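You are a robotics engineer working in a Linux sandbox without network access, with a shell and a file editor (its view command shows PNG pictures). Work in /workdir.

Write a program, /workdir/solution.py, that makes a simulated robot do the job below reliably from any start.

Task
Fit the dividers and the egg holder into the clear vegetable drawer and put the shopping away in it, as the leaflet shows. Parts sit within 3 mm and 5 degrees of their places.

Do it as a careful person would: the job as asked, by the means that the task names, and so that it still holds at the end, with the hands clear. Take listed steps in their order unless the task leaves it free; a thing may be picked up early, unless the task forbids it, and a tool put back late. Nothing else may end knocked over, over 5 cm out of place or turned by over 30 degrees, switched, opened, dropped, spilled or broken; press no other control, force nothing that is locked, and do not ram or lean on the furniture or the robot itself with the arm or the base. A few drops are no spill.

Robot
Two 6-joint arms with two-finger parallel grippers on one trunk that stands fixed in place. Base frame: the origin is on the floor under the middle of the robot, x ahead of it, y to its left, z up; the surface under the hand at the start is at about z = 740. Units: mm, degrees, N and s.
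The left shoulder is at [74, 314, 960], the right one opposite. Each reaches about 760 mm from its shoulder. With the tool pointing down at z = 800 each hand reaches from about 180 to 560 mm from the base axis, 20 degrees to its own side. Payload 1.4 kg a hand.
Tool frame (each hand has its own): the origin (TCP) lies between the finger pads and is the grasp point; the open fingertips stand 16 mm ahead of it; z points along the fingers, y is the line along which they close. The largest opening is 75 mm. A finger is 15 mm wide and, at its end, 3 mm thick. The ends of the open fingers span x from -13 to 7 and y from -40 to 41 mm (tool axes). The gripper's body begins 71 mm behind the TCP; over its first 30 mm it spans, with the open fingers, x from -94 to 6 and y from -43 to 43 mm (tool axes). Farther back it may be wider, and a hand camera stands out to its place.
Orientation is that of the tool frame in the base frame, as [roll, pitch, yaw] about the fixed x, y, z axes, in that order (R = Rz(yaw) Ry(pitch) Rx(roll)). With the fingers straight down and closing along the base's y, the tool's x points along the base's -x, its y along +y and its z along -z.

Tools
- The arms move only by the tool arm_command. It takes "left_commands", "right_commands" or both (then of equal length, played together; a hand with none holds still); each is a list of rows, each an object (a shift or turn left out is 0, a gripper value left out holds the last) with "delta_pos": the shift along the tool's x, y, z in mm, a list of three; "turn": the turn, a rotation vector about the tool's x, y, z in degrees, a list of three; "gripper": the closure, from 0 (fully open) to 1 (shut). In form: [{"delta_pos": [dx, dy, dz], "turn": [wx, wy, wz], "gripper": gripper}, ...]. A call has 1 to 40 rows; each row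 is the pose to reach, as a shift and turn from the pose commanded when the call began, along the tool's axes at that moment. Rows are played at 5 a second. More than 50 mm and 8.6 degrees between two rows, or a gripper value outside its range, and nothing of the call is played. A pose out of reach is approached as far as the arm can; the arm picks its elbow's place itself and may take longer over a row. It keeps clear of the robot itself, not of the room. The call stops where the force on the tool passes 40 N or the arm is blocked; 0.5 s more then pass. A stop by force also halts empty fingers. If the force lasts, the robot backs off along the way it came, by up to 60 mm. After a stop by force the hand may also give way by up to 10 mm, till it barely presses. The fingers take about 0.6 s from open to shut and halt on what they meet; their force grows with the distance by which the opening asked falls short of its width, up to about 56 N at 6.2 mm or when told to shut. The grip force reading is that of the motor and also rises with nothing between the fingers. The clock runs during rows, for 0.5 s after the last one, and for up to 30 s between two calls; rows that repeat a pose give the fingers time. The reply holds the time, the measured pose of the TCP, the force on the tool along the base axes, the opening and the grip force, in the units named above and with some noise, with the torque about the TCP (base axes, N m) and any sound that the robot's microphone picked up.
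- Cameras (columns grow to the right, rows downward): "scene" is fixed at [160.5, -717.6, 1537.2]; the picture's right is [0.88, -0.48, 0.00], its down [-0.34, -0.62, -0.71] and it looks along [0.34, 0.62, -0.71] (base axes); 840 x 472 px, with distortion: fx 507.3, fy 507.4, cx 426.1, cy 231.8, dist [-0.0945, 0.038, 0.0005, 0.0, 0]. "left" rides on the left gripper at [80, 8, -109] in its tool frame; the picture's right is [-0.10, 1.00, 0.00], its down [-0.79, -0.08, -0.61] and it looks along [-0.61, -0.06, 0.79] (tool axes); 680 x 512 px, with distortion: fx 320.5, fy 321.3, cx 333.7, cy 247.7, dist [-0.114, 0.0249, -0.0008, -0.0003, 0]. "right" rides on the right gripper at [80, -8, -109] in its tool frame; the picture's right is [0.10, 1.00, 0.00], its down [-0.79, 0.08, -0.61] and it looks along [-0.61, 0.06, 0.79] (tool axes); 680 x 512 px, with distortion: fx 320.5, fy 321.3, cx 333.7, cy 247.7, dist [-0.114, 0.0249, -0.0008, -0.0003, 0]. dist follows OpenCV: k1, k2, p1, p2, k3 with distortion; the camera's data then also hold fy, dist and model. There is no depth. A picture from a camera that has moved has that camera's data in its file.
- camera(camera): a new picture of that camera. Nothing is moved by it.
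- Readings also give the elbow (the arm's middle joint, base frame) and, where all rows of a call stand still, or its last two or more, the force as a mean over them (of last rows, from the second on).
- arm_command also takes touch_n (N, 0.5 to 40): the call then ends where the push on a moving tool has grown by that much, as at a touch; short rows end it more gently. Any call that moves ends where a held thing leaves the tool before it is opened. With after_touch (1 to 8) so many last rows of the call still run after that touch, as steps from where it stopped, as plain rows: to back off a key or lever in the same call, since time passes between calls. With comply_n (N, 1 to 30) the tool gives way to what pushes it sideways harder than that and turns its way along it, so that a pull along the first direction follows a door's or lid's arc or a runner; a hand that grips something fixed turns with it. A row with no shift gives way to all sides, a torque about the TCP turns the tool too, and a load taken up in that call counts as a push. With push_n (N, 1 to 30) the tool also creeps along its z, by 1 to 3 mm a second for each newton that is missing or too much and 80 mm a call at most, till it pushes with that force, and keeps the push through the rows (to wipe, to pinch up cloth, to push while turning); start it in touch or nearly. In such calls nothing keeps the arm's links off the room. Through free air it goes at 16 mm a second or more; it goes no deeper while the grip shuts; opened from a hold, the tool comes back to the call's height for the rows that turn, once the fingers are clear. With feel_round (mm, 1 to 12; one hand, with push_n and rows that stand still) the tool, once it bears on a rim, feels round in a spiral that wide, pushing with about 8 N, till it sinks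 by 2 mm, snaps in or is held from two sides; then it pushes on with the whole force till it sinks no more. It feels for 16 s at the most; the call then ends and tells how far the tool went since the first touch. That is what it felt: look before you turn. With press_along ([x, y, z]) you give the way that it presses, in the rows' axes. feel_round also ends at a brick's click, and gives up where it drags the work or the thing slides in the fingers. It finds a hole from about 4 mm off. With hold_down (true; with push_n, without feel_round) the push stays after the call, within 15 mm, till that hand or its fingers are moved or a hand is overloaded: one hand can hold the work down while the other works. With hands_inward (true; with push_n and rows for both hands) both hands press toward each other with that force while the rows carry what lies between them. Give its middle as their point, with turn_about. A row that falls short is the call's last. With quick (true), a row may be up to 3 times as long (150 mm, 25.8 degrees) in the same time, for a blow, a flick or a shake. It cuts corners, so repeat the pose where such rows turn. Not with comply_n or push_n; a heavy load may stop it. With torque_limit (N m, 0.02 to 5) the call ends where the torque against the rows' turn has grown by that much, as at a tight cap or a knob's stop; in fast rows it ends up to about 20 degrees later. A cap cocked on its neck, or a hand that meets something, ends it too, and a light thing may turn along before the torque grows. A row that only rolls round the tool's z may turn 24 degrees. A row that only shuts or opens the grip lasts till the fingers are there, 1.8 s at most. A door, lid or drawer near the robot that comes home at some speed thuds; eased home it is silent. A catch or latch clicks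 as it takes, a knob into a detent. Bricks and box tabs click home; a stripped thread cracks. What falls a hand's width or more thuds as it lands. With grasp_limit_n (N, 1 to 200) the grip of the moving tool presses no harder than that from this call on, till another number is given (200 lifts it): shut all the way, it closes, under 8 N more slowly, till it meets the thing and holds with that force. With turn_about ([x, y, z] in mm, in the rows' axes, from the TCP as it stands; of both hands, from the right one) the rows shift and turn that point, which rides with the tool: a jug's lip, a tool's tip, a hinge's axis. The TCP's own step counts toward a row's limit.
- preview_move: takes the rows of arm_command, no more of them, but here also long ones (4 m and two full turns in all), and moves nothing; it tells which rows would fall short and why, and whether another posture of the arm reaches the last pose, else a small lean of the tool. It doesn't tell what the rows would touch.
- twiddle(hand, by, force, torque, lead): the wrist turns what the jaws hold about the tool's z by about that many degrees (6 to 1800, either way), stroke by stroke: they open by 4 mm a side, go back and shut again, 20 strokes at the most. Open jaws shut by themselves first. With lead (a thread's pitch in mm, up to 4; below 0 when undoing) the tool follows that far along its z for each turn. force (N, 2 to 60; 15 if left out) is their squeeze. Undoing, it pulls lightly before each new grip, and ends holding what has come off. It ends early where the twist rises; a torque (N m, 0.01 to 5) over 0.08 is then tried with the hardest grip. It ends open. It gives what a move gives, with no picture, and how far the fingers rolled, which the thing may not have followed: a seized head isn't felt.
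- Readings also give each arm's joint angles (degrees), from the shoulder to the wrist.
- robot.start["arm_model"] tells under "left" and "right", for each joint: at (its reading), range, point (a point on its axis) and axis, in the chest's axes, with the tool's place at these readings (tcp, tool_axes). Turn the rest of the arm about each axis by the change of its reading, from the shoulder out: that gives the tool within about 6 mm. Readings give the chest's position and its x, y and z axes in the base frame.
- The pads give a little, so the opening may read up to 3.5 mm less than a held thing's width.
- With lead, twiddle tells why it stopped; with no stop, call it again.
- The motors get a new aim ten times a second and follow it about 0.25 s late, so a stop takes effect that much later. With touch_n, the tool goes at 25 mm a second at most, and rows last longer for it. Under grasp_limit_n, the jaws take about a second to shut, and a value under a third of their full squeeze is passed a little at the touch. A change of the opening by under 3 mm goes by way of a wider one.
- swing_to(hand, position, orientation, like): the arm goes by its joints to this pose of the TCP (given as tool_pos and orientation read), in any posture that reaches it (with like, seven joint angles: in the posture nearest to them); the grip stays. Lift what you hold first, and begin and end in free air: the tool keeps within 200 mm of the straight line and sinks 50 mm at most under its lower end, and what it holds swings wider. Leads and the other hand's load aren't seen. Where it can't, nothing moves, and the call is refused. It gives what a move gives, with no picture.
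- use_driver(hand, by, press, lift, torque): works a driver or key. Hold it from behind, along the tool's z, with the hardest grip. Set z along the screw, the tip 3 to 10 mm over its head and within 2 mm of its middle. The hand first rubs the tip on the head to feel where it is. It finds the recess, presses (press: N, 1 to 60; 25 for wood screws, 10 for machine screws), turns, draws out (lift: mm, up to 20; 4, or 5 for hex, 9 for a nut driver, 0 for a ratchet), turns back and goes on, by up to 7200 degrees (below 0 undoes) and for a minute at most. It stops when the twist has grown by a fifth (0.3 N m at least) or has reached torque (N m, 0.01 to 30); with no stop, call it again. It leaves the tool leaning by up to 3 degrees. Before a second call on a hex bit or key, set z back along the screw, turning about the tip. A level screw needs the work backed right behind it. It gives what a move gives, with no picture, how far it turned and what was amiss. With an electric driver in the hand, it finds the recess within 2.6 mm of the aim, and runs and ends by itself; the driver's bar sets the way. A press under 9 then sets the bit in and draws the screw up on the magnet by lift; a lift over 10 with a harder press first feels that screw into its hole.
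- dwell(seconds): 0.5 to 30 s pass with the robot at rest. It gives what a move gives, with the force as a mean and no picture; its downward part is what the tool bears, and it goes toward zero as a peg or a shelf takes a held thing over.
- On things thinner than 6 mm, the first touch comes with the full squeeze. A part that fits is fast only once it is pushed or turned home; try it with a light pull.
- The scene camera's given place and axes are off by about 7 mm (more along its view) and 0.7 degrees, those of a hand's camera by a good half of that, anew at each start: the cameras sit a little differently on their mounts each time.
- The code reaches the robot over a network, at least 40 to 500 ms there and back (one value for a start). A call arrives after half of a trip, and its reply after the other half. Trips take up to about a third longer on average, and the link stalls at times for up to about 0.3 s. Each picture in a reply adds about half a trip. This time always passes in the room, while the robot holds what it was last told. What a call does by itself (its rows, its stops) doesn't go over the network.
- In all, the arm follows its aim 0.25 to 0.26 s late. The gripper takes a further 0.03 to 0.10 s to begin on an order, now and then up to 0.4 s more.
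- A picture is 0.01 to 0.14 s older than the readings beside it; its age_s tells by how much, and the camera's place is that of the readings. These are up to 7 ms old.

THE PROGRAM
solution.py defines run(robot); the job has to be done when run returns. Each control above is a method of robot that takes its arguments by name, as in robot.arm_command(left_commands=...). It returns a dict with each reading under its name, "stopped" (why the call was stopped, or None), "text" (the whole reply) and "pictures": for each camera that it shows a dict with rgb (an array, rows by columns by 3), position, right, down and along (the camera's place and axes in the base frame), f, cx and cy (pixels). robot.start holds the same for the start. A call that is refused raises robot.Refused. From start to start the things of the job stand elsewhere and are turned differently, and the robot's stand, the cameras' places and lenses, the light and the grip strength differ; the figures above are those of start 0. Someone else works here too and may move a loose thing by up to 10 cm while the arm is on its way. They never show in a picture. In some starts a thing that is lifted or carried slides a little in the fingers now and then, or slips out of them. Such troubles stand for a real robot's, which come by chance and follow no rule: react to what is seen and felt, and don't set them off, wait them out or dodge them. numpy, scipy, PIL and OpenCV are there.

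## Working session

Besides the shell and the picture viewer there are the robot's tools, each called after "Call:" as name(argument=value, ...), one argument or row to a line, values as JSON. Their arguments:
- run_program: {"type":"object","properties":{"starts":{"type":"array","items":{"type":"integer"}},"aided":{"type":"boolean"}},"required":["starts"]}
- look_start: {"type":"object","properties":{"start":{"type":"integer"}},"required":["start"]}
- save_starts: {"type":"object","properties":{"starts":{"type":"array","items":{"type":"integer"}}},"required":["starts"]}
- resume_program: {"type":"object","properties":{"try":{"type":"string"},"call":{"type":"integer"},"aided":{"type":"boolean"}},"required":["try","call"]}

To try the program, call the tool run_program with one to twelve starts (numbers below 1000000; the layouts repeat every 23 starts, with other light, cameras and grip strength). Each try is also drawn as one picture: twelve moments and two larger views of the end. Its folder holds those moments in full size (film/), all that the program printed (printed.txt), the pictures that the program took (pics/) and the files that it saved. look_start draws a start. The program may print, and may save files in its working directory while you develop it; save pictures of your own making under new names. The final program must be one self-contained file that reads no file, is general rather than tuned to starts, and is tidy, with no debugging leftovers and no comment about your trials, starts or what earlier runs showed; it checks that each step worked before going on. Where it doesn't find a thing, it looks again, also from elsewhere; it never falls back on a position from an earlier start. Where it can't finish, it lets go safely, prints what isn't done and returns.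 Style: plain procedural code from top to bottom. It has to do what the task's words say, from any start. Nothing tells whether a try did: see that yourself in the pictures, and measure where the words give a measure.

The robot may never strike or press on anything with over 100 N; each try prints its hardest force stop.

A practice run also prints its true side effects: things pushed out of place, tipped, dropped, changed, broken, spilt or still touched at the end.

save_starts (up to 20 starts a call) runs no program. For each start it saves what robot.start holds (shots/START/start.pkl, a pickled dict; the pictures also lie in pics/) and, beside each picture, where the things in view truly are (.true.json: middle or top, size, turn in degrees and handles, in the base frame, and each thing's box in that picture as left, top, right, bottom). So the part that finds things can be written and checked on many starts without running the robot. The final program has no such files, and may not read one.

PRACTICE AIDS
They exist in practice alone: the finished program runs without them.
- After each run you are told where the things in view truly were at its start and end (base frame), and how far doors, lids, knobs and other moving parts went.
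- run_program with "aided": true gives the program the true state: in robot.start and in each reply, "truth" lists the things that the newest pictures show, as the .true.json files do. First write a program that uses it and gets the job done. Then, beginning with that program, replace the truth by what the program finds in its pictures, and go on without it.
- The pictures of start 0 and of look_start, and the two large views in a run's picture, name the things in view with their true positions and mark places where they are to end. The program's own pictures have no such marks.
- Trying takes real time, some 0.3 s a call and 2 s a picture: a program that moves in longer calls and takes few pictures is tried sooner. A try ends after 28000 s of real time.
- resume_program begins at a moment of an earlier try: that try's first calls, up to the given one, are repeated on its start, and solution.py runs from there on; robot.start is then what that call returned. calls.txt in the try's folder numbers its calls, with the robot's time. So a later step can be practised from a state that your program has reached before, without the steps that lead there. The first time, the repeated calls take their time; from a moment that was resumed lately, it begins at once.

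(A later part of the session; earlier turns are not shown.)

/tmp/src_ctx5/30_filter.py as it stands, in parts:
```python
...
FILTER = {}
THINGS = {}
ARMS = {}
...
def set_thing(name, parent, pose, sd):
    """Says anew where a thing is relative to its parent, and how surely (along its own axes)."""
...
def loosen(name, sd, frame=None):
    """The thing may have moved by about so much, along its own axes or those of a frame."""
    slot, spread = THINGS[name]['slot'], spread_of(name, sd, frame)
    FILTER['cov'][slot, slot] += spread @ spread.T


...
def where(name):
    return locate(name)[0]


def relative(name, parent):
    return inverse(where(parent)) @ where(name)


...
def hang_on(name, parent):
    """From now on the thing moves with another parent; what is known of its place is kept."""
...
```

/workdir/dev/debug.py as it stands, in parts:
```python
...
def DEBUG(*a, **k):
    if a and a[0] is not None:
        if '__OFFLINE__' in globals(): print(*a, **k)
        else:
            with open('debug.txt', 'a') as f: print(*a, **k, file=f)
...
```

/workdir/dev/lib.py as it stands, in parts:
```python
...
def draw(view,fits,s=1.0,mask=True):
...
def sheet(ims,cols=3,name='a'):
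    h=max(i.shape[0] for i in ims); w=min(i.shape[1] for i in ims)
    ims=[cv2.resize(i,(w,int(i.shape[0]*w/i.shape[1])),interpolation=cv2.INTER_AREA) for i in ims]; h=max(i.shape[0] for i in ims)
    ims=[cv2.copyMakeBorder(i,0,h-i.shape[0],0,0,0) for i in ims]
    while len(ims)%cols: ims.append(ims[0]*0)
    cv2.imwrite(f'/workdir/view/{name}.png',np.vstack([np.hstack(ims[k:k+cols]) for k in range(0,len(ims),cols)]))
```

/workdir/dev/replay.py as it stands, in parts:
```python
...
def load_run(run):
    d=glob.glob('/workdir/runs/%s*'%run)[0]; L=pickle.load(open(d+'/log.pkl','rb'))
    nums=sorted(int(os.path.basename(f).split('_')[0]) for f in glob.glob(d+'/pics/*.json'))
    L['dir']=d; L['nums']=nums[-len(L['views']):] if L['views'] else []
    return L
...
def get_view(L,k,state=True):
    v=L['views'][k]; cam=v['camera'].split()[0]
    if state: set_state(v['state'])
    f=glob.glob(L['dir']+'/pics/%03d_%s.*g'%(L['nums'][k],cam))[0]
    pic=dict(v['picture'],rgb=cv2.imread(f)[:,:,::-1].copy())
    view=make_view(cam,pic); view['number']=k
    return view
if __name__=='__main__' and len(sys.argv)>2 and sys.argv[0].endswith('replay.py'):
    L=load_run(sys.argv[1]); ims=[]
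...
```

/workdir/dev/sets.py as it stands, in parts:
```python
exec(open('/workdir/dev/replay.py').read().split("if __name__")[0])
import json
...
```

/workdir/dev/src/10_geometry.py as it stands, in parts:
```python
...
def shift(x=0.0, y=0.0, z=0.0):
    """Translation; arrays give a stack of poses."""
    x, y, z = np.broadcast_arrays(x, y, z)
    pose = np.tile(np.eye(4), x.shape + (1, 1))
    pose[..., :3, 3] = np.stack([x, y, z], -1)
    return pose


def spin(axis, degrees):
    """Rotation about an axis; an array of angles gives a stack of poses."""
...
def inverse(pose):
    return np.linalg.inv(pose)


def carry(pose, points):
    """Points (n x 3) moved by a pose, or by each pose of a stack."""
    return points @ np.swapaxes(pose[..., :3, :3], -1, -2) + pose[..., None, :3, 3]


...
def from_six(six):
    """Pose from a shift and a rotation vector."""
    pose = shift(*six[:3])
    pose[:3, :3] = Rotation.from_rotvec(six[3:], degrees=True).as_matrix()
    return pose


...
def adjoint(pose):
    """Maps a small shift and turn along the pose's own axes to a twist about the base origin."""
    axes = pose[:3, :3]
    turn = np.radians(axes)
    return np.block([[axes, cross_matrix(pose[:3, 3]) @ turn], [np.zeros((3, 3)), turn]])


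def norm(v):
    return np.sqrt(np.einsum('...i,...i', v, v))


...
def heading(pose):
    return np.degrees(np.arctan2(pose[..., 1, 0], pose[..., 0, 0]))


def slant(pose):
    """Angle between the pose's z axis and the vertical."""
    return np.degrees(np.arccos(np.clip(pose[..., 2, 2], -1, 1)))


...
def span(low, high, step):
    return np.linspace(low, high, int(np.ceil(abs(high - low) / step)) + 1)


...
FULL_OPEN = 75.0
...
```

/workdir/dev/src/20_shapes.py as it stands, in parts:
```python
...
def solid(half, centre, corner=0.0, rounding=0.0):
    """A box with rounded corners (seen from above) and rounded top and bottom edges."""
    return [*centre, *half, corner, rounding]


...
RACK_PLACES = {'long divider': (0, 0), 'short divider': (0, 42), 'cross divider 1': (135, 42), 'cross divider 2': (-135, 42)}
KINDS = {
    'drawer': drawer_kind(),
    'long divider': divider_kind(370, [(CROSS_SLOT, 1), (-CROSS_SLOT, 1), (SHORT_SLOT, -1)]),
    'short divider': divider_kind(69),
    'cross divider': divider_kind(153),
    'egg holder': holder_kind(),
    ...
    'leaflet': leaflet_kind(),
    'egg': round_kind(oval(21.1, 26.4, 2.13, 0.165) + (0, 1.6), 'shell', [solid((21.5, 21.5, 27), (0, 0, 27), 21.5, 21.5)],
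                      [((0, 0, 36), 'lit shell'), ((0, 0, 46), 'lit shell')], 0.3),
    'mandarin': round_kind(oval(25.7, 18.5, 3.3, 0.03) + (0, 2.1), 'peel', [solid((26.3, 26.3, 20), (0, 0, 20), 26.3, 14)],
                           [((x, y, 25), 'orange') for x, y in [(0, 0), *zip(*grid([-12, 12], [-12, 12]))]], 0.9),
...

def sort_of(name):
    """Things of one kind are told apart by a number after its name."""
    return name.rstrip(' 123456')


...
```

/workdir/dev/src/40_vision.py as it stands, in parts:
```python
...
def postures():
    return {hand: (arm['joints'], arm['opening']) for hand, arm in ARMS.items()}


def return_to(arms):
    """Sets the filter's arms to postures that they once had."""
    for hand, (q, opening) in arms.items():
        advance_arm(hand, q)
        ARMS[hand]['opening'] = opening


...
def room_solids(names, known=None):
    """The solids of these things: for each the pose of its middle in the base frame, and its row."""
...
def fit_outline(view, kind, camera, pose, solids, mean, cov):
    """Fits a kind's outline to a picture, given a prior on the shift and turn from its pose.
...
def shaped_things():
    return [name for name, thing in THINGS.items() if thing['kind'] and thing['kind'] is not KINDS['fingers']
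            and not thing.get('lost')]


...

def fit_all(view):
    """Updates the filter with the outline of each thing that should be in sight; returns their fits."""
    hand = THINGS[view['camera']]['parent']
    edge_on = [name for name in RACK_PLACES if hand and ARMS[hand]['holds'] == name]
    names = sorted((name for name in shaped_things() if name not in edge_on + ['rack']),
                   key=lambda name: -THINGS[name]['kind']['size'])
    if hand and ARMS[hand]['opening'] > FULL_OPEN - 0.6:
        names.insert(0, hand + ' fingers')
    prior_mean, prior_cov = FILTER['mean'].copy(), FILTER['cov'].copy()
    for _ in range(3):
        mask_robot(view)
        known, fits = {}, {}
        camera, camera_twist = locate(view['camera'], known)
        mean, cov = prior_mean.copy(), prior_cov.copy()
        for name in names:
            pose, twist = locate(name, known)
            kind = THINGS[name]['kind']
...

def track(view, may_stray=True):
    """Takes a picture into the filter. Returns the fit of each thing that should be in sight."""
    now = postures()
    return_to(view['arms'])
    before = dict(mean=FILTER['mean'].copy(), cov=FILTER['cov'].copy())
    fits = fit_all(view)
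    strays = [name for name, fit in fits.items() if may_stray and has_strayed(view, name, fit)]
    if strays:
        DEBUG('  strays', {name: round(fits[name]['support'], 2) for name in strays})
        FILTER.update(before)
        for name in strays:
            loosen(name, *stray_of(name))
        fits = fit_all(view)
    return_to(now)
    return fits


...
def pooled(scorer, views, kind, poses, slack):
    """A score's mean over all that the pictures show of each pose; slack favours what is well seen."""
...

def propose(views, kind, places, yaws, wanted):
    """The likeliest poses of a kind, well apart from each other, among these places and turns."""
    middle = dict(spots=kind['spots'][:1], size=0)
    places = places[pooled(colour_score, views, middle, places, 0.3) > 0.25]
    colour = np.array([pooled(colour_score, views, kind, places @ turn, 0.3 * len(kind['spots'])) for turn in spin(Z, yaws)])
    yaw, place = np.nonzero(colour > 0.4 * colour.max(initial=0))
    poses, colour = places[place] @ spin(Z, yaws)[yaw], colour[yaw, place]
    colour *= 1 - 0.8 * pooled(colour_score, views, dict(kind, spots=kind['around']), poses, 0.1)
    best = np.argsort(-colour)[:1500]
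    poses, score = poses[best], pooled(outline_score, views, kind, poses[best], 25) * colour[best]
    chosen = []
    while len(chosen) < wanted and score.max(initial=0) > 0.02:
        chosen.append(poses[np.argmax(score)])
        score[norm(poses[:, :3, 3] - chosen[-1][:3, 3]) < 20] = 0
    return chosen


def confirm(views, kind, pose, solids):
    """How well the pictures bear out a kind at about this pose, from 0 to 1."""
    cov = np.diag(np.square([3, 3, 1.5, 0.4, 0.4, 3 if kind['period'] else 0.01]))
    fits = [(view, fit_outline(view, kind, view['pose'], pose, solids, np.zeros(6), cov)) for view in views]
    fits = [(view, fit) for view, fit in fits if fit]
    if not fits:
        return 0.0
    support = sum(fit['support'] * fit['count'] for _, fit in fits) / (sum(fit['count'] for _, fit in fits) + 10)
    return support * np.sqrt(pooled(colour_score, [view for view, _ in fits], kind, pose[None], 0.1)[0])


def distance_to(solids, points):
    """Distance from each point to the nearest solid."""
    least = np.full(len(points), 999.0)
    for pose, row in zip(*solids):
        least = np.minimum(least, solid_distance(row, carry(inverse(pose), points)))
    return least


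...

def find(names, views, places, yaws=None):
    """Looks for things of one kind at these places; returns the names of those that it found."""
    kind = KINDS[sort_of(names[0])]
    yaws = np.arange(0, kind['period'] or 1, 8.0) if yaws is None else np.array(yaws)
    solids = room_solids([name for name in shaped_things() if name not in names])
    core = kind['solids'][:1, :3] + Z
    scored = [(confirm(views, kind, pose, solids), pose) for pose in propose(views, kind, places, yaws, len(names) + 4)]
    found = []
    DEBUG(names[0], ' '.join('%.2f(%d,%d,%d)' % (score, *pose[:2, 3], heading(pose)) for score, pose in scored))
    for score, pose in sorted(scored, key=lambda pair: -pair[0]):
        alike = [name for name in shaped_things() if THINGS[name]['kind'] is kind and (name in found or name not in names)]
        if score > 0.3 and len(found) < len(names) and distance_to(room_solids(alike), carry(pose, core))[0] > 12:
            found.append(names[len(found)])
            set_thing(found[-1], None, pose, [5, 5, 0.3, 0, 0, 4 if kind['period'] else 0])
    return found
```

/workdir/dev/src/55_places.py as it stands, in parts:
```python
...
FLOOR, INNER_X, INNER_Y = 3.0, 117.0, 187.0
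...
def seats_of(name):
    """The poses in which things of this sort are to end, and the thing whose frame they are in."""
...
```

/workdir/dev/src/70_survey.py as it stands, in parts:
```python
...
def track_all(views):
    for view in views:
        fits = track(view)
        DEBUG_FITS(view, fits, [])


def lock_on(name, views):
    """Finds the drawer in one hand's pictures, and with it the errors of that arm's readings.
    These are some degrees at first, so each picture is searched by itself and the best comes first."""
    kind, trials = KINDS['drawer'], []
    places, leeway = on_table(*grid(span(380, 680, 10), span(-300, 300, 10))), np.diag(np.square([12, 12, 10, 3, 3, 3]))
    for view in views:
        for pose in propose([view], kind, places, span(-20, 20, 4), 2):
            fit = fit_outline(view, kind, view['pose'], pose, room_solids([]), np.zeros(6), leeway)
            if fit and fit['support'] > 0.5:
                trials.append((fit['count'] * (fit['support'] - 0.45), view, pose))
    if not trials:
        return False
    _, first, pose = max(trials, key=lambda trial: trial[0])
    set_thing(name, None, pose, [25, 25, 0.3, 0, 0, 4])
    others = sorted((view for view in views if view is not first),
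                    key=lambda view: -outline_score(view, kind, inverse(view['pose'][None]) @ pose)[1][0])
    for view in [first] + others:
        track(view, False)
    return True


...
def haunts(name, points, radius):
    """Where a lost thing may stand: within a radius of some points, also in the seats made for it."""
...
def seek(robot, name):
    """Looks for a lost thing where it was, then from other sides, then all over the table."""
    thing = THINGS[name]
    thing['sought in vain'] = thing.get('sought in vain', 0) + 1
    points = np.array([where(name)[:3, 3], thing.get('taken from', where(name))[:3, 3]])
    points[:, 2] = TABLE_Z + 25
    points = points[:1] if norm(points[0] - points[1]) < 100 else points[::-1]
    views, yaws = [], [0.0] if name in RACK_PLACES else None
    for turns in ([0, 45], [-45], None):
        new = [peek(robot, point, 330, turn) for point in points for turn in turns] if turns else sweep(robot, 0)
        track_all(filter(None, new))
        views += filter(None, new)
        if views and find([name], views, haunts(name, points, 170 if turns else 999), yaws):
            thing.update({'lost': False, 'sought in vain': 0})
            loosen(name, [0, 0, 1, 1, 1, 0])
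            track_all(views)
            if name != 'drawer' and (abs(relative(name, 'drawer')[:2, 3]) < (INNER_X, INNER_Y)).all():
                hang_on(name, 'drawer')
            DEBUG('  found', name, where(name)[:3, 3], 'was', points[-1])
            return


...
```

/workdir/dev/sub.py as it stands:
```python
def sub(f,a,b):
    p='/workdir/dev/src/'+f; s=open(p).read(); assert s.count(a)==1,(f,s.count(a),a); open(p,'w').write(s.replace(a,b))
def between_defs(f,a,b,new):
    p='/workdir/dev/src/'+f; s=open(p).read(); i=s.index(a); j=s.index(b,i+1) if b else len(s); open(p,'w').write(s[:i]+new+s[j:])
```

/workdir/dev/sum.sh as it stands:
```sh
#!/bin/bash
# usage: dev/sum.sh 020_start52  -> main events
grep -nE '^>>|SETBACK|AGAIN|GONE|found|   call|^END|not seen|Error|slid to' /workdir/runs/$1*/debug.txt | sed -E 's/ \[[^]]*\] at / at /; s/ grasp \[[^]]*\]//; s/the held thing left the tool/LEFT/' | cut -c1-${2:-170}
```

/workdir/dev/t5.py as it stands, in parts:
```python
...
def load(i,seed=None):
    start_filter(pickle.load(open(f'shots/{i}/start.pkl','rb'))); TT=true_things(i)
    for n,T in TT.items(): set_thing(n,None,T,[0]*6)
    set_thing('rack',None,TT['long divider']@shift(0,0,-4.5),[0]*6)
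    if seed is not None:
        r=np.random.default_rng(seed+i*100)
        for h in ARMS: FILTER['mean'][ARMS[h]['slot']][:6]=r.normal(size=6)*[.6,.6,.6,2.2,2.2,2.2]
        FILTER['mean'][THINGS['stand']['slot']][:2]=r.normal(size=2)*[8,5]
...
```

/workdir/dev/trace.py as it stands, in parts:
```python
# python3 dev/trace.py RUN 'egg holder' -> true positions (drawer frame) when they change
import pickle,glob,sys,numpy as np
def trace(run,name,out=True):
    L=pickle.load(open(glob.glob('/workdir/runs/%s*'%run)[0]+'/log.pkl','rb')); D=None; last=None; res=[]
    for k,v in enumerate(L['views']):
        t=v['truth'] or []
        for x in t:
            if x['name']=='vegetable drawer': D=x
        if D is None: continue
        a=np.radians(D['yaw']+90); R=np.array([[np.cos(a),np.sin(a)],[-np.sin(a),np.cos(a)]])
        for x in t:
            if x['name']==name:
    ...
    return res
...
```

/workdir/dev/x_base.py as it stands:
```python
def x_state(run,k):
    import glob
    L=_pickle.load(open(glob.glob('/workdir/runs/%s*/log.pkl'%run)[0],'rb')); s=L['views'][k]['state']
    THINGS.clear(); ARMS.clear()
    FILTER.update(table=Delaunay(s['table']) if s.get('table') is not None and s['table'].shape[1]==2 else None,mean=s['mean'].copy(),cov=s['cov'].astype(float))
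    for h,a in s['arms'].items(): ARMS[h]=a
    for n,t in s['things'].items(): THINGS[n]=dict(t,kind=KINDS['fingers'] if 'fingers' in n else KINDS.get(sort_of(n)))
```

Call:
resume_program(
  try="020_start52",
  call=455,
  aided=true,
)

```text
start 52: the program ran to its end; ended at 1175 s after 231 calls; force stops 0; side effects: none; picture: runs/022_start52/film.png
truly, at the start (base frame, mm): vegetable drawer middle [533.0, -149.0, 782.0], turned -97.0 degrees; long divider middle [343.0, -134.0, 780.0], turned -87.0 degrees; cross divider middle [294.0, -1.0, 780.0], turned -87.0 degrees; cross divider middle [308.0, -271.0, 780.0], turned -87.0 degrees; short divider middle [301.0, -136.0, 780.0], turned -87.0 degrees; egg holder middle [447.0, 271.0, 765.0], turned 179.0 degrees; brown egg middle [693.0, 111.0, 768.0], turned -49.0 degrees; brown egg middle [552.0, 190.0, 779.0], turned -90.0 degrees; brown egg middle [552.0, 256.0, 779.0], turned -90.0 degrees; brown egg middle [714.0, 254.0, 768.0], turned 41.0 degrees; brown egg middle [474.0, 122.0, 768.0], turned 109.0 degrees; brown egg middle [584.0, 337.0, 768.0], turned -93.0 degrees; mandarin middle [556.0, -413.0, 760.0], turned 156.0 degrees; mandarin middle [764.0, -542.0, 760.0], turned -168.0 degrees; mandarin middle [505.0, -610.0, 760.0], turned -74.0 degrees; mandarin middle [642.0, -653.0, 760.0], turned -161.0 degrees
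truly, at the end (base frame, mm): vegetable drawer middle [533.0, -149.0, 782.0], turned -97.0 degrees; long divider middle [580.0, -156.0, 779.0], turned -98.0 degrees; cross divider middle [493.0, -207.0, 779.0], turned 172.0 degrees; cross divider middle [510.0, -83.0, 779.0], turned 172.0 degrees; short divider middle [612.0, -212.0, 779.0], turned 173.0 degrees; egg holder middle [520.0, -22.0, 769.0], turned -97.0 degrees; brown egg middle [517.0, -50.0, 783.0], turned -128.0 degrees; brown egg middle [468.0, -42.0, 782.0], turned -123.0 degrees; brown egg middle [476.0, 11.0, 781.0], turned -52.0 degrees; brown egg middle [562.0, -53.0, 782.0], turned 40.0 degrees; brown egg middle [567.0, 0.0, 782.0], turned 107.0 degrees; brown egg middle [523.0, 6.0, 782.0], turned -165.0 degrees; mandarin middle [542.0, -122.0, 764.0], turned 177.0 degrees; mandarin middle [704.0, -689.0, 760.0], turned -152.0 degrees; mandarin middle [534.0, -181.0, 764.0], turned 172.0 degrees; mandarin middle [472.0, -124.0, 764.0], turned -19.0 degrees
F 3 lean 0 z 31 short 6 true short -2.5 z 41.5 EMPTY [0.0, 0.0]
F 3 lean 0 z 26 short 6 true short 6.8 z 23.7 EMPTY [0.0, 0.0]
F 3 lean 0 z 21 short 6 true short 5.1 z 21.9 held [47.7, 47.7, 47.7, 47.7]
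F 3 lean 20 z 21 short 6 true short 4.2 z 21.8 held [50.6, 50.6, 50.6, 50.6]
F 3 lean 30 z 20 short 6 true short 5.0 z 19.9 held [49.0, 49.0, 49.0, 49.0]
F 8 lean 0 z 31 short 6 true short 3.4 z 32.3 SLIP  in row 5 (righ [43.6, 43.6]
F 8 lean 0 z 26 short 6 true short 6.0 z 25.9 held [46.3, 46.3, 46.3, 46.3]
F 8 lean 0 z 21 short 6 true short 6.0 z 20.2 held [47.3, 47.3, 47.3, 47.3]
F 8 lean 20 z 21 short 6 true short 6.5 z 18.4 held [49.1, 49.1, 49.1, 49.1]
F 8 lean 30 z 20 short 6 true short 5.3 z 21.3 held [47.9, 47.9, 47.9, 47.9]
F 3 lean 0 z 31 short 10 true short 7.9 z 33.0 EMPTY [0.0, 0.0]
F 3 lean 0 z 26 short 10 true short 10.5 z 25.0 EMPTY [0.0, 0.0]
F 3 lean 0 z 21 short 10 true short 9.3 z 21.9 held [46.1, 46.1, 46.1, 46.1]
F 3 lean 20 z 21 short 10 true short 8.9 z 21.9 SLIP  in row 4 (righ [47.7, 47.7]
F 3 lean 30 z 20 short 10 true short 10.2 z 18.6 held [49.0, 49.0, 49.0, 49.0]
F 8 lean 0 z 31 short 10 true short 11.5 z 28.0 EMPTY [0.0, 0.0]
F 8 lean 0 z 26 short 10 true short 10.1 z 25.4 EMPTY [0.0, 0.0]
x the right arm stopped: stopped in row 2 (right hand): the held thing left the tool; the commanded pose is now the measured one
F 8 lean 20 z 21 short 10 true short 10.7 z 15.5 EMPTY [0.0, 0.0]
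x out of reach for the right arm
x no free way for the right arm
x no free way for the right arm
x no free way for the right arm
x no free way for the right arm
x no free way for the right arm
x no free way for the right arm
x no free way for the right arm
x no free way for the right arm
x no free way for the right arm
x no free way for the right arm
```

```bash
cd /workdir; dev/sum.sh 020_start56 150| sed -n '6,50p' | uniq -f1 | grep -v "^[0-9]*:>> mandarin"; dev/sum.sh 020_start66 150| tail -12| uniq -f1; grep -n -A12 "call 391" runs/020_start66/debug.txt | cut -c1-140; for s in 68 56; do tail -1 runs/020_start$s/debug.txt | grep -o "'\(mandarin\|egg\) [0-9]': \[[^]]*\]" | tr '\n' ' '; echo; done
```

```text
134:>> egg 4 to egg holder left cost 1.9 at [672. 304.] tilt 35 call 143 view 58
148:>> egg 6 to egg holder left cost 3.9 at [650. 201.] tilt 30 call 158 view 63
153:AGAIN there is no room to put the egg 6 down
163:>> egg 6 to egg holder left cost 3.9 at [649. 201.] tilt 30 call 178 view 68
168:AGAIN there is no room to put the egg 6 down
178:>> egg 6 to egg holder left cost 4.7 at [648. 201.] tilt 30 call 195 view 73
192:>> egg 1 to egg holder left cost 6.8 at [505. 170.] tilt 26 call 212 view 79
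204:>> egg 2 to egg holder left cost 7.4 at [505. 236.] tilt 12 call 226 view 84
216:>> egg 3 to egg holder left cost 7.1 at [435. 134.] tilt 8 call 241 view 89
219:SETBACK the egg 3 is not where it was
225:  found egg 3 [390.64 176.35 739.66] was [434.98 133.54 765.  ]
226:>> egg 5 to egg holder left cost 6.9 at [439. 381.] tilt 8 call 250 view 93
238:>> egg 3 to egg holder left cost 11.0 at [391. 176.] tilt 16 call 264 view 98
241:SETBACK the egg 3 is not where it was
247:  found egg 3 [390. 180. 740.] was [390.68 176.42 765.  ]
248:>> egg 3 to egg holder left cost 10.9 at [390. 180.] tilt 16 call 273 view 102
251:SETBACK the egg 3 is not where it was
257:  found egg 3 [390. 180. 740.] was [390. 180. 765.]
258:>> egg 3 to egg holder left cost 10.9 at [390. 180.] tilt 16 call 282 view 106
261:SETBACK the egg 3 is not where it was
267:  found egg 3 [390. 180. 740.] was [390. 180. 765.]
268:>> egg 3 to egg holder left cost 11.0 at [390. 180.] tilt 16 call 291 view 110
271:SETBACK the egg 3 is not where it was
277:  found egg 3 [385. 180. 740.] was [390. 180. 765.]
278:>> egg 3 to egg holder left cost 11.0 at [385. 180.] tilt 28 call 300 view 114
344:SETBACK the mandarin 3 has to be taken in another way
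358:>> rice cake 1 to drawer right cost 2.8 at [ 409. -619.] tilt 10 call 389 view 145
370:>> rice cake 2 to drawer right cost 7.3 at [ 285. -398.] tilt 0 call 405 view 150
382:>> radish 1 to drawer right cost 13.7 at [274. 271.] tilt 35 call 420 view 155
387:   call 429 t 1046.3 stopped in row 15 (right hand): LEFT; the commanded pose is now the measured one []
388:SETBACK the right arm stopped: stopped in row 15 (right hand): LEFT; the commanded pose is now the measured one
399:  found radish 1 [446.76 159.05 740.08] was [503.75  73.39 765.  ]
400:>> radish 1 to drawer right cost 19.4 at [447. 159.] tilt 28 call 440 view 161
413:>> bottle 1 to drawer right cost 1.2 at [ 429. -469.] tilt 25 call 457 view 166
425:>> bottle 2 to stopover right cost 3.9 at [ 764. -459.] tilt 60 call 472 view 171
437:>> bottle 2 to drawer right cost 2.6 at [ 380. -540.] tilt 30 call 488 view 176
335:SETBACK the right arm stopped: stopped in row 8 (right hand): LEFT; the commanded pose is now the measured one
359:>> bottle 2 to drawer right cost 1.9 at [ 369. -507.] tilt 30 call 432 view 149
397:>> mandarin 3 to None right cost 31.7 at [ 795. -458.] tilt 66 call 500 view 177 PINCH [  8.58 -22.4   63.94   0.    26.95   7.66  21.2 ] off pad 
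402:   slid to [ 635.36 -422.12  738.18] opening 47.8
408:  found mandarin 3 [ 637.16 -423.9   740.2 ] was [ 635.36 -422.12  765.  ]
409:>> mandarin 3 to stopover right cost 1.0 at [ 637. -424.] tilt 30 call 519 view 181
421:>> mandarin 3 to stopover right cost 0.5 at [ 380. -540.] tilt 0 call 534 view 186
435:>> mandarin 3 to stopover right cost 0.4 at [ 419. -480.] tilt 0 call 551 view 192
449:>> mandarin 3 to stopover right cost 0.4 at [ 379. -539.] tilt 0 call 569 view 198
461:>> mandarin 3 to stopover right cost 0.4 at [ 420. -480.] tilt 0 call 584 view 203
473:>> mandarin 3 to stopover right cost 0.4 at [ 381. -541.] tilt 0 call 599 view 208
493:END {'bottle 1': False, 'mandarin 3': np.False_} {'long divider': [42.1, -0.8, 3.5, 90.0, 0.1], 'short divider': [79.3, -51.6, 2.4, 0.6, 0.3], 'cr
334:   call 391 t 1160.0 stopped in row 8 (right hand): the held thing left the tool; the commanded pose is now the measured one []
335-SETBACK the right arm stopped: stopped in row 8 (right hand): the held thing left the tool; the commanded pose is now the measured one
336-  strays {'radish 1': np.float64(0.28)}
337-  v130 r: 
338-  v131 r: 
339-bottle 1 0.16(655,-480,0) 0.14(660,-500,0) 0.09(635,-485,0)
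340-  v132 r: 
341-bottle 1 0.21(655,-475,0) 0.10(640,-460,0) 0.09(660,-495,0) 0.06(635,-485,0)
342-  v133 l: 
343-  v134 l: 
344-  v135 l: 
345-  v136 l: 
346-  v137 l: 
'mandarin 1': [-76.4, 28.2, 3.8, 160.2, 5.9] 'mandarin 2': [-4.6, 18.9, 3.5, 42.1, 8.6] 'mandarin 3': [-75.9, -36.8, 3.5, 100.0, 3.0] 'mandarin 4': [-143.5, -413.6, 0.5, -16.7, 3.9] 'egg 1': [-83.5, 100.0, 15.6, -0.0, 3.3] 'egg 2': [-38.0, 150.2, 14.9, -10.0, 9.0] 'egg 3': [10.1, 99.8, 14.3, -50.0, 3.1] 'egg 4': [10.5, 153.8, 14.1, 20.0, 3.2] 'egg 5': [-84.0, 153.8, 14.7, 20.0, 2.8] 'egg 6': [-38.1, 98.1, 15.3, -100.0, 4.4] 
'mandarin 1': [-74.6, 24.1, 3.7, 59.9, 7.6] 'mandarin 2': [-4.3, -30.7, 3.7, 20.2, 6.2] 'mandarin 3': [-78.5, -30.1, 3.9, 130.2, 5.7] 'mandarin 4': [1.6, 30.3, 3.7, 80.2, 6.1] 'egg 1': [10.7, 155.2, 14.5, 140.5, 6.9] 'egg 2': [-83.0, 96.7, 14.3, 10.5, 2.7] 'egg 3': [18.6, 93.5, 16.5, 42.8, 27.3] 'egg 4': [-35.5, 97.2, 14.3, -79.6, 3.8] 'egg 5': [-83.9, 151.5, 14.1, 60.4, 0.5] 'egg 6': [-36.8, 150.1, 14.9, -79.6, 5.8] 
```

```bash
cd /workdir; cat > dev/pics.py <<'EOF'
# python3 dev/pics.py RUN:v,v RUN:v ... [cols] -> view/a.png (replayed fits)
exec(open('/workdir/dev/replay.py').read().split("if __name__")[0])
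ims=[]; cols=3; s=1.0
for a in sys.argv[1:]:
    if ':' not in a: 
        if '.' in a: s=float(a)
        else: cols=int(a)
        continue
    run,vs=a.split(':'); L=load_run(run)
    for k in map(int,vs.split(',')):
        view=get_view(L,k); fits=track(view)
        im=draw(view,fits,1.0,False); cv2.putText(im,'%s v%d'%(run[-2:],k),(5,20),0,.7,(255,255,255),2); ims.append(im)
sheet([cv2.resize(i,None,fx=s,fy=s,interpolation=cv2.INTER_AREA) for i in ims],cols)
EOF
python3 dev/pics.py 020_start56:99,100 020_start66:130,131 2 0.9 > /dev/null; sed -n '238,247p' runs/020_start56/debug.txt | cut -c1-150;  sed -n '148,162p' runs/020_start56/debug.txt | cut -c1-150
```

```text
>> egg 3 to egg holder left cost 11.0 [5.9 0.  0. ] at [391. 176.] grasp [-7.12 -1.68 38.13] tilt 16 call 264 view 98
  v98 l: drar=0.80/0.6/97 !egg3=0.31/0.8/43
  v99 l: drar=0.88/1.0/96 !egg3=0.31/0.5/45
SETBACK the egg 3 is not where it was
  v100 l: 
  v101 l: 
egg 3 0.31(390,180,0) 0.00(388,26,-178) 0.00(435,27,-178) 0.19(454,26,1) 0.00(404,20,1)
  v100 l: !egg3=0.41/0.7/30
  v101 l: !egg3=0.31/0.1/34
  found egg 3 [390. 180. 740.] was [390.68 176.42 765.  ]
>> egg 6 to egg holder left cost 3.9 [0.4 0.2 2. ] at [650. 201.] grasp [-2.73  0.   25.73] tilt 30 call 158 view 63
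  v63 l: drar=0.89/1.2/13
  v64 l: 
   at grasp, miss [ 3.17 -0.83  1.61 -0.13  0.2   0.08] opening 67.2
   gripped 41.9 miss [ 5.37 -0.01  3.89 -0.    0.41  0.26]
AGAIN there is no room to put the egg 6 down
AGAIN there is no room to put the egg 6 down
SETBACK there is no room to put the egg 6 down
  v65 l: drar=0.84/1.4/21 egg6=0.50/1.2/34
   slid [ 1.34 -0.   -0.89  0.14  0.86 -0.04] doubt [1.2  0.55 0.51 0.66 2.79 0.6 ] cost 3.3 ['left'] True
  v66 l: egg6=0.53/0.5/32
   stage 22 off [-1.08  1.17 -2.85 -1.08  1.1  -2.41] doubt [1.27 0.66 0.43 0.63 2.81 0.61] True
   at release, miss [ 0.8   0.68 -0.43 -0.11  0.32 -0.03]
  v67 l: 
   ends [ 0.05  0.18 -0.06 -0.16  0.64  0.  ] in drawer [179.67 320.34  -0.15] False
```

View /workdir/view/a.png

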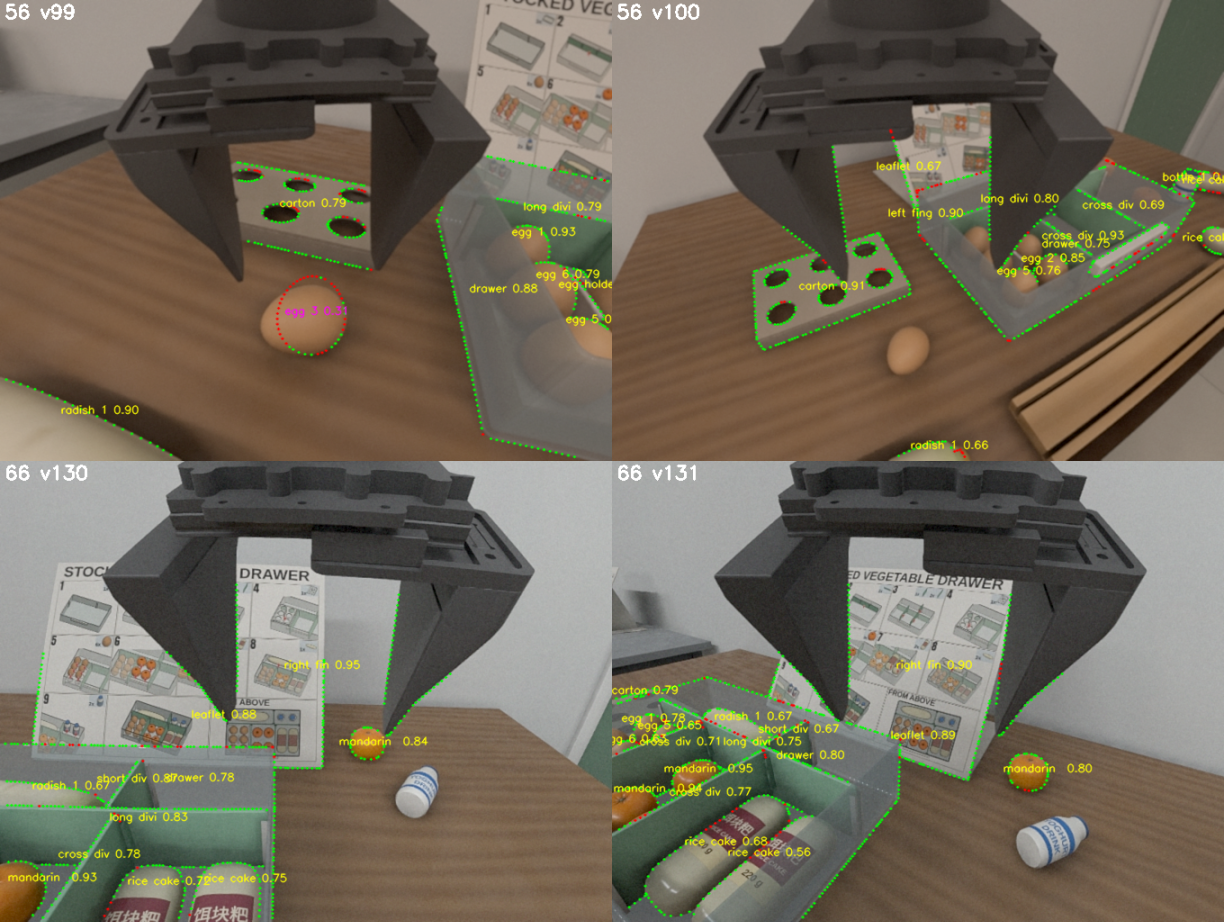

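```bash
cd /workdir; cat > dev/moves.py <<'EOF'
# python3 dev/moves.py RUNPREFIX -> things on the table that moved or tilted while not being handled
import pickle,glob,sys,numpy as np
for d in sorted(glob.glob('/workdir/runs/%s*/log.pkl'%sys.argv[1])):
    L=pickle.load(open(d,'rb')); known=[]
    for k,v in enumerate(L['views']):
        for x in v['truth'] or []:
            c=np.array(x['centre']); same=[q for q in known if q['name']==x['name']]
            if any(np.linalg.norm(q['c']-c)<4 and abs(q['tilt']-x['tilt'])<12 for q in same): continue
            known.append(dict(name=x['name'],c=c,tilt=x['tilt']))
            held=[a['holds'] for a in v['state']['arms'].values() if a['holds']]
            if k>16 and (x['foot_top_z'][0]<742 or x['tilt']>20) and not any(h.split()[0] in x['name'] for h in held if x['foot_top_z'][0]>742):
                print(d.split('/')[3],'v%d'%k,'call',v['play'],x['name'],c,'tilt',x['tilt'],held)
EOF
python3 dev/moves.py 020 | grep -v "mandarin.*tilt 0" | head -30; python3 - <<'EOF'
import pickle
L=pickle.load(open('/workdir/runs/020_start56/log.pkl','rb'))
for k in range(60,93):
    e=[(x['centre'],x['tilt']) for x in L['views'][k]['truth'] if x['name']=='brown egg' and 370<x['centre'][0]<450 and 100<x['centre'][1]<200]
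    if e: print(k,e,end='; ')
EOF
```

```text
020_start48 v96 call 258 brown egg [548. 174. 778.] tilt 26 []
020_start48 v100 call 271 brown egg [553. 172. 778.] tilt 28 []
020_start48 v113 call 304 brown egg [499.  86. 781.] tilt 43 ['egg 1']
020_start48 v115 call 575 brown egg [447.  27. 776.] tilt 161 ['egg 1']
020_start56 v90 call 244 brown egg [364. 209. 767.] tilt 161 []
020_start56 v91 call 248 brown egg [385. 183. 762.] tilt 82 []
020_start56 v120 call 317 brown egg [479. -20. 782.] tilt 34 []
60 [([432.0, 137.0, 768.0], 0)]; 61 [([432.0, 137.0, 768.0], 0)]; 62 [([432.0, 137.0, 768.0], 0)]; 63 [([432.0, 137.0, 768.0], 0)]; 64 [([432.0, 137.0, 768.0], 0)]; 65 [([432.0, 137.0, 768.0], 0)]; 66 [([432.0, 137.0, 768.0], 0)]; 67 [([432.0, 137.0, 768.0], 0)]; 68 [([432.0, 137.0, 768.0], 0)]; 69 [([432.0, 137.0, 768.0], 0)]; 70 [([432.0, 137.0, 768.0], 0)]; 71 [([432.0, 137.0, 768.0], 0)]; 72 [([432.0, 137.0, 768.0], 0)]; 73 [([432.0, 137.0, 768.0], 0)]; 74 [([432.0, 137.0, 768.0], 0)]; 75 [([432.0, 137.0, 768.0], 0)]; 76 [([432.0, 137.0, 768.0], 0)]; 77 [([432.0, 137.0, 768.0], 0)]; 78 [([432.0, 137.0, 768.0], 0)]; 79 [([432.0, 137.0, 768.0], 0)]; 80 [([432.0, 137.0, 768.0], 0)]; 81 [([432.0, 137.0, 768.0], 0)]; 82 [([432.0, 137.0, 768.0], 0)]; 83 [([432.0, 137.0, 768.0], 0)]; 84 [([432.0, 137.0, 768.0], 0)]; 85 [([432.0, 137.0, 768.0], 0)]; 86 [([432.0, 137.0, 768.0], 0)]; 87 [([432.0, 137.0, 768.0], 0)]; 88 [([432.0, 137.0, 768.0], 0)]; 89 [([432.0, 137.0, 768.0], 0)]; 91 [([385.0, 183.0, 762.0], 82)]; 92 [([385.0, 183.0, 762.0], 82)]; 
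```

```bash
cd /workdir
python3 - <<'EOF'
exec(open('/workdir/dev/sub.py').read())
sub('20_shapes',"""'shell', [solid((21.5, 21.5, 27), (0, 0, 27), 21.5, 21.5)],
""","""'shell',
                      [solid((21.5, 21.5, 23.5), (0, 0, 24), 21.5, 21.5), solid((17, 17, 17), (0, 0, 38), 17, 17)],
""")
sub('20_shapes',"""

def sort_of(name):""","""# What can topple: how high its middle then lies, and by how much it may be tipped.
TOPPLES = {'egg': (23, [30, 60, 88]), 'bottle': (19.2, [90])}


def sort_of(name):""")
sub('40_vision','''def propose(views, kind, places, yaws, wanted):
    """The likeliest poses of a kind, well apart from each other, among these places and turns."""
    middle = dict(spots=kind['spots'][:1], size=0)
    places = places[pooled(colour_score, views, middle, places, 0.3) > 0.25]
    colour = np.array([pooled(colour_score, views, kind, places @ turn, 0.3 * len(kind['spots'])) for turn in spin(Z, yaws)])
    yaw, place = np.nonzero(colour > 0.4 * colour.max(initial=0))
    poses, colour = places[place] @ spin(Z, yaws)[yaw], colour[yaw, place]
''','''def toppled(sort, tilt, yaw):
    """A thing tipped over toward a heading, in the frame of the place under its middle."""
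    return shift(0, 0, TOPPLES[sort][0]) @ spin(Z, yaw) @ spin(Y, tilt) @ shift(*-KINDS[sort]['solids'][0, :3])


def propose(views, kind, places, turns, wanted):
    """The likeliest poses of a kind, well apart from each other, among these places and turns."""
    middle = dict(spots=kind['spots'][[np.argmin(norm(carry(turns[0], kind['spots'][:, :3])[:, :2]))]], size=0)
    places = places[pooled(colour_score, views, middle, places @ turns[0], 0.3) > 0.25]
    colour = np.array([pooled(colour_score, views, kind, places @ turn, 0.3 * len(kind['spots'])) for turn in turns])
    turn, place = np.nonzero(colour > 0.4 * colour.max(initial=0))
    poses, colour = places[place] @ turns[turn], colour[turn, place]
''')
sub('40_vision','''def confirm(views''','''def refine(views, kind, pose, solids):
    """Fits the place and the tilt of a round thing to all the pictures together."""
    spread = adjoint(shift(*kind['solids'][0, :3])) * (3, 3, 3, 9, 9, 0)
    spread[3:] = np.degrees(spread[3:])
    mean, cov = np.zeros(6), spread @ spread.T
    for view in views * 2:
        fit = fit_outline(view, kind, view['pose'], pose, solids, mean, cov)
        if fit and fit['support'] > 0.3:
            mean = mean + fit['change']
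            cov = cov @ inverse(np.eye(6) + fit['information'] @ cov) + spread @ spread.T / 9
    return pose @ from_six(mean)


def confirm(views''')
between_defs('40_vision','def find(names',None,'''def find(names, views, places, yaws=None, may_topple=False):
    """Looks for things of one kind at these places; returns the names of those that it found."""
    sort = sort_of(names[0])
    kind, solids = KINDS[sort], room_solids([name for name in shaped_things() if name not in names])
    yaws = np.arange(0, kind['period'] or 1, 8.0) if yaws is None else np.array(yaws)
    poses = propose(views, kind, places, spin(Z, yaws), len(names) + 4)
    scored = [(confirm(views, kind, pose, solids), pose) for pose in poses]
    for tilt in TOPPLES[sort][1] if may_topple and sort in TOPPLES else ():
        poses = propose(views, kind, places, toppled(sort, tilt, np.arange(0, 360, 20.0)), 8)
        poses = [refine(views, kind, pose, solids) for pose in poses]
        scored += [(confirm(views, kind, pose, solids) - 0.05, pose) for pose in poses]
    found = []
    DEBUG(names[0], ' '.join('%.2f(%d,%d,%d,%d,t%d)' % (score, *pose[:3, 3], heading(pose), slant(pose)) for score, pose in sorted(scored, key=lambda pair: -pair[0])[:len(names) + 4]))
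    for score, pose in sorted(scored, key=lambda pair: -pair[0]):
        alike = [name for name in shaped_things() if THINGS[name]['kind'] is kind and (name in found or name not in names)]
        if score > 0.3 and len(found) < len(names) and distance_to(room_solids(alike), carry(pose, kind['solids'][:1, :3]))[0] > 12:
            found.append(names[len(found)])
            set_thing(found[-1], None, pose, [5, 5, 0.3, 0, 0, 4 if kind['period'] else 0])
    return found
''')
sub('70_survey',"places, span(-20, 20, 4), 2)","places, spin(Z, span(-20, 20, 4)), 2)")
sub('40_vision','''def fit_all(view):
    """Updates the filter with the outline of each thing that should be in sight; returns their fits."""
    hand = THINGS[view['camera']]['parent']
    edge_on = [name for name in RACK_PLACES if hand and ARMS[hand]['holds'] == name]
    names = sorted((name for name in shaped_things() if name not in edge_on + ['rack']),
                   key=lambda name: -THINGS[name]['kind']['size'])
    if hand and ARMS[hand]['opening'] > FULL_OPEN - 0.6:
        names.insert(0, hand + ' fingers')
''','''def to_fit(view):
    """The things whose outlines are to be fitted to a picture, the large ones first."""
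    hand = THINGS[view['camera']]['parent']
    edge_on = [name for name in RACK_PLACES if hand and ARMS[hand]['holds'] == name]
    fingers = [hand + ' fingers'] if hand and ARMS[hand]['opening'] > FULL_OPEN - 0.6 else []
    return fingers + sorted((name for name in shaped_things() if name not in edge_on + ['rack']),
                            key=lambda name: -THINGS[name]['kind']['size'])


def fit_all(view, names):
    """Updates the filter with the outline of each of these things that is in sight; returns their fits."""
''')
sub('40_vision','''def track(view, may_stray=True):
    """Takes a picture into the filter. Returns the fit of each thing that should be in sight."""
    now = postures()
    return_to(view['arms'])
    before = dict(mean=FILTER['mean'].copy(), cov=FILTER['cov'].copy())
    fits = fit_all(view)
''','''def track(view, may_stray=True, names=None):
    """Takes a picture into the filter, all of it or only some things. Returns the fit of each thing in sight."""
    now = postures()
    return_to(view['arms'])
    before, names = dict(mean=FILTER['mean'].copy(), cov=FILTER['cov'].copy()), names or to_fit(view)
    fits = fit_all(view, names)
''')
sub('40_vision','''        fits = fit_all(view)
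    return_to''','''        fits = fit_all(view, names)
    return_to''')
sub('70_survey','''        if views and find([name], views, haunts(name, points, 170 if turns else 999), yaws):
            thing.update({'lost': False, 'sought in vain': 0})
            loosen(name, [0, 0, 1, 1, 1, 0])
            track_all(views)
            if name != 'drawer' and (abs(relative(name, 'drawer')[:2, 3]) < (INNER_X, INNER_Y)).all():
                hang_on(name, 'drawer')
            DEBUG('  found', name, where(name)[:3, 3], 'was', points[-1])
''','''        if views and find([name], views, haunts(name, points, 170 if turns else 999), yaws, True):
            thing.update({'lost': False, 'sought in vain': 0})
            loosen(name, [0, 0, 3, 5, 5, 0] if sort_of(name) in TOPPLES else [0, 0, 1, 1, 1, 0], where(name) @ shift(*thing['kind']['solids'][0, :3]))
            for view in views:
                track(view, False, [name])
            if name != 'drawer' and (abs(relative(name, 'drawer')[:2, 3]) < (INNER_X, INNER_Y)).all():
                hang_on(name, seats_of(name)[0] if sort_of(name) == 'egg' and seat_under(name) is not None else 'drawer')
            DEBUG('  found', name, where(name)[:3, 3], 'tilt %.0f' % slant(where(name)), 'was', points[-1])
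''')
EOF
cat dev/sub.py; sed -n 1,58p dev/src/10_geometry.py
```

```text
def sub(f,a,b):
    p='/workdir/dev/src/'+f; s=open(p).read(); assert s.count(a)==1,(f,s.count(a),a); open(p,'w').write(s.replace(a,b))
def between_defs(f,a,b,new):
    p='/workdir/dev/src/'+f; s=open(p).read(); i=s.index(a); j=s.index(b,i+1) if b else len(s); open(p,'w').write(s[:i]+new+s[j:])
"""Fits the dividers and the egg holder into the vegetable drawer and puts the shopping away.

One Kalman filter holds the pose of every thing and the errors of the arms' readings; it is fed
with the outlines that the cameras see. Grasps are searched for against a model of the room, and
every step is checked with a picture. Units: mm, degrees, N. Poses are 4 x 4 matrices.
"""
import cv2
import numpy as np
from scipy.spatial import Delaunay
from scipy.spatial.transform import Rotation

# ---------------------------------------------------------------- poses

X, Y, Z = np.eye(3)


def shift(x=0.0, y=0.0, z=0.0):
    """Translation; arrays give a stack of poses."""
    x, y, z = np.broadcast_arrays(x, y, z)
    pose = np.tile(np.eye(4), x.shape + (1, 1))
    pose[..., :3, 3] = np.stack([x, y, z], -1)
    return pose


def spin(axis, degrees):
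    """Rotation about an axis; an array of angles gives a stack of poses."""
    angle = np.radians(degrees)[..., None, None]
    k = cross_matrix(axis)
    pose = np.tile(np.eye(4), angle.shape[:-2] + (1, 1))
    pose[..., :3, :3] += np.sin(angle) * k + (1 - np.cos(angle)) * (k @ k)
    return pose


def cross_matrix(v):
    return np.array([[0, -v[2], v[1]], [v[2], 0, -v[0]], [-v[1], v[0], 0]])


def inverse(pose):
    return np.linalg.inv(pose)


def carry(pose, points):
    """Points (n x 3) moved by a pose, or by each pose of a stack."""
    return points @ np.swapaxes(pose[..., :3, :3], -1, -2) + pose[..., None, :3, 3]


def moved(pose, offset):
    """The pose shifted along the axes of the frame that it is given in."""
    offset = np.asarray(offset, float)
    return shift(offset[..., 0], offset[..., 1], offset[..., 2]) @ pose


def from_six(six):
    """Pose from a shift and a rotation vector."""
    pose = shift(*six[:3])
    pose[:3, :3] = Rotation.from_rotvec(six[3:], degrees=True).as_matrix()
    return pose
Traceback (most recent call last):
  File "<stdin>", line 2, in <module>
  File "<string>", line 2, in sub
FileNotFoundError: [Errno 2] No such file or directory: '/workdir/dev/src/20_shapes'
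```

```bash
cd /workdir; sed -i "s#p='/workdir/dev/src/'+f;#p='/workdir/dev/src/'+f.replace('.py','')+'.py';#" dev/sub.py; d=$(ls -td /tmp/bash_jobs.$UID/*/ | sed -n 2p); ls $d; grep -l "def toppled" /tmp/bash_jobs.$UID/*/* 2>/dev/null
```

```text
dev
pics
runs
shots
solution.py
start0
view
```

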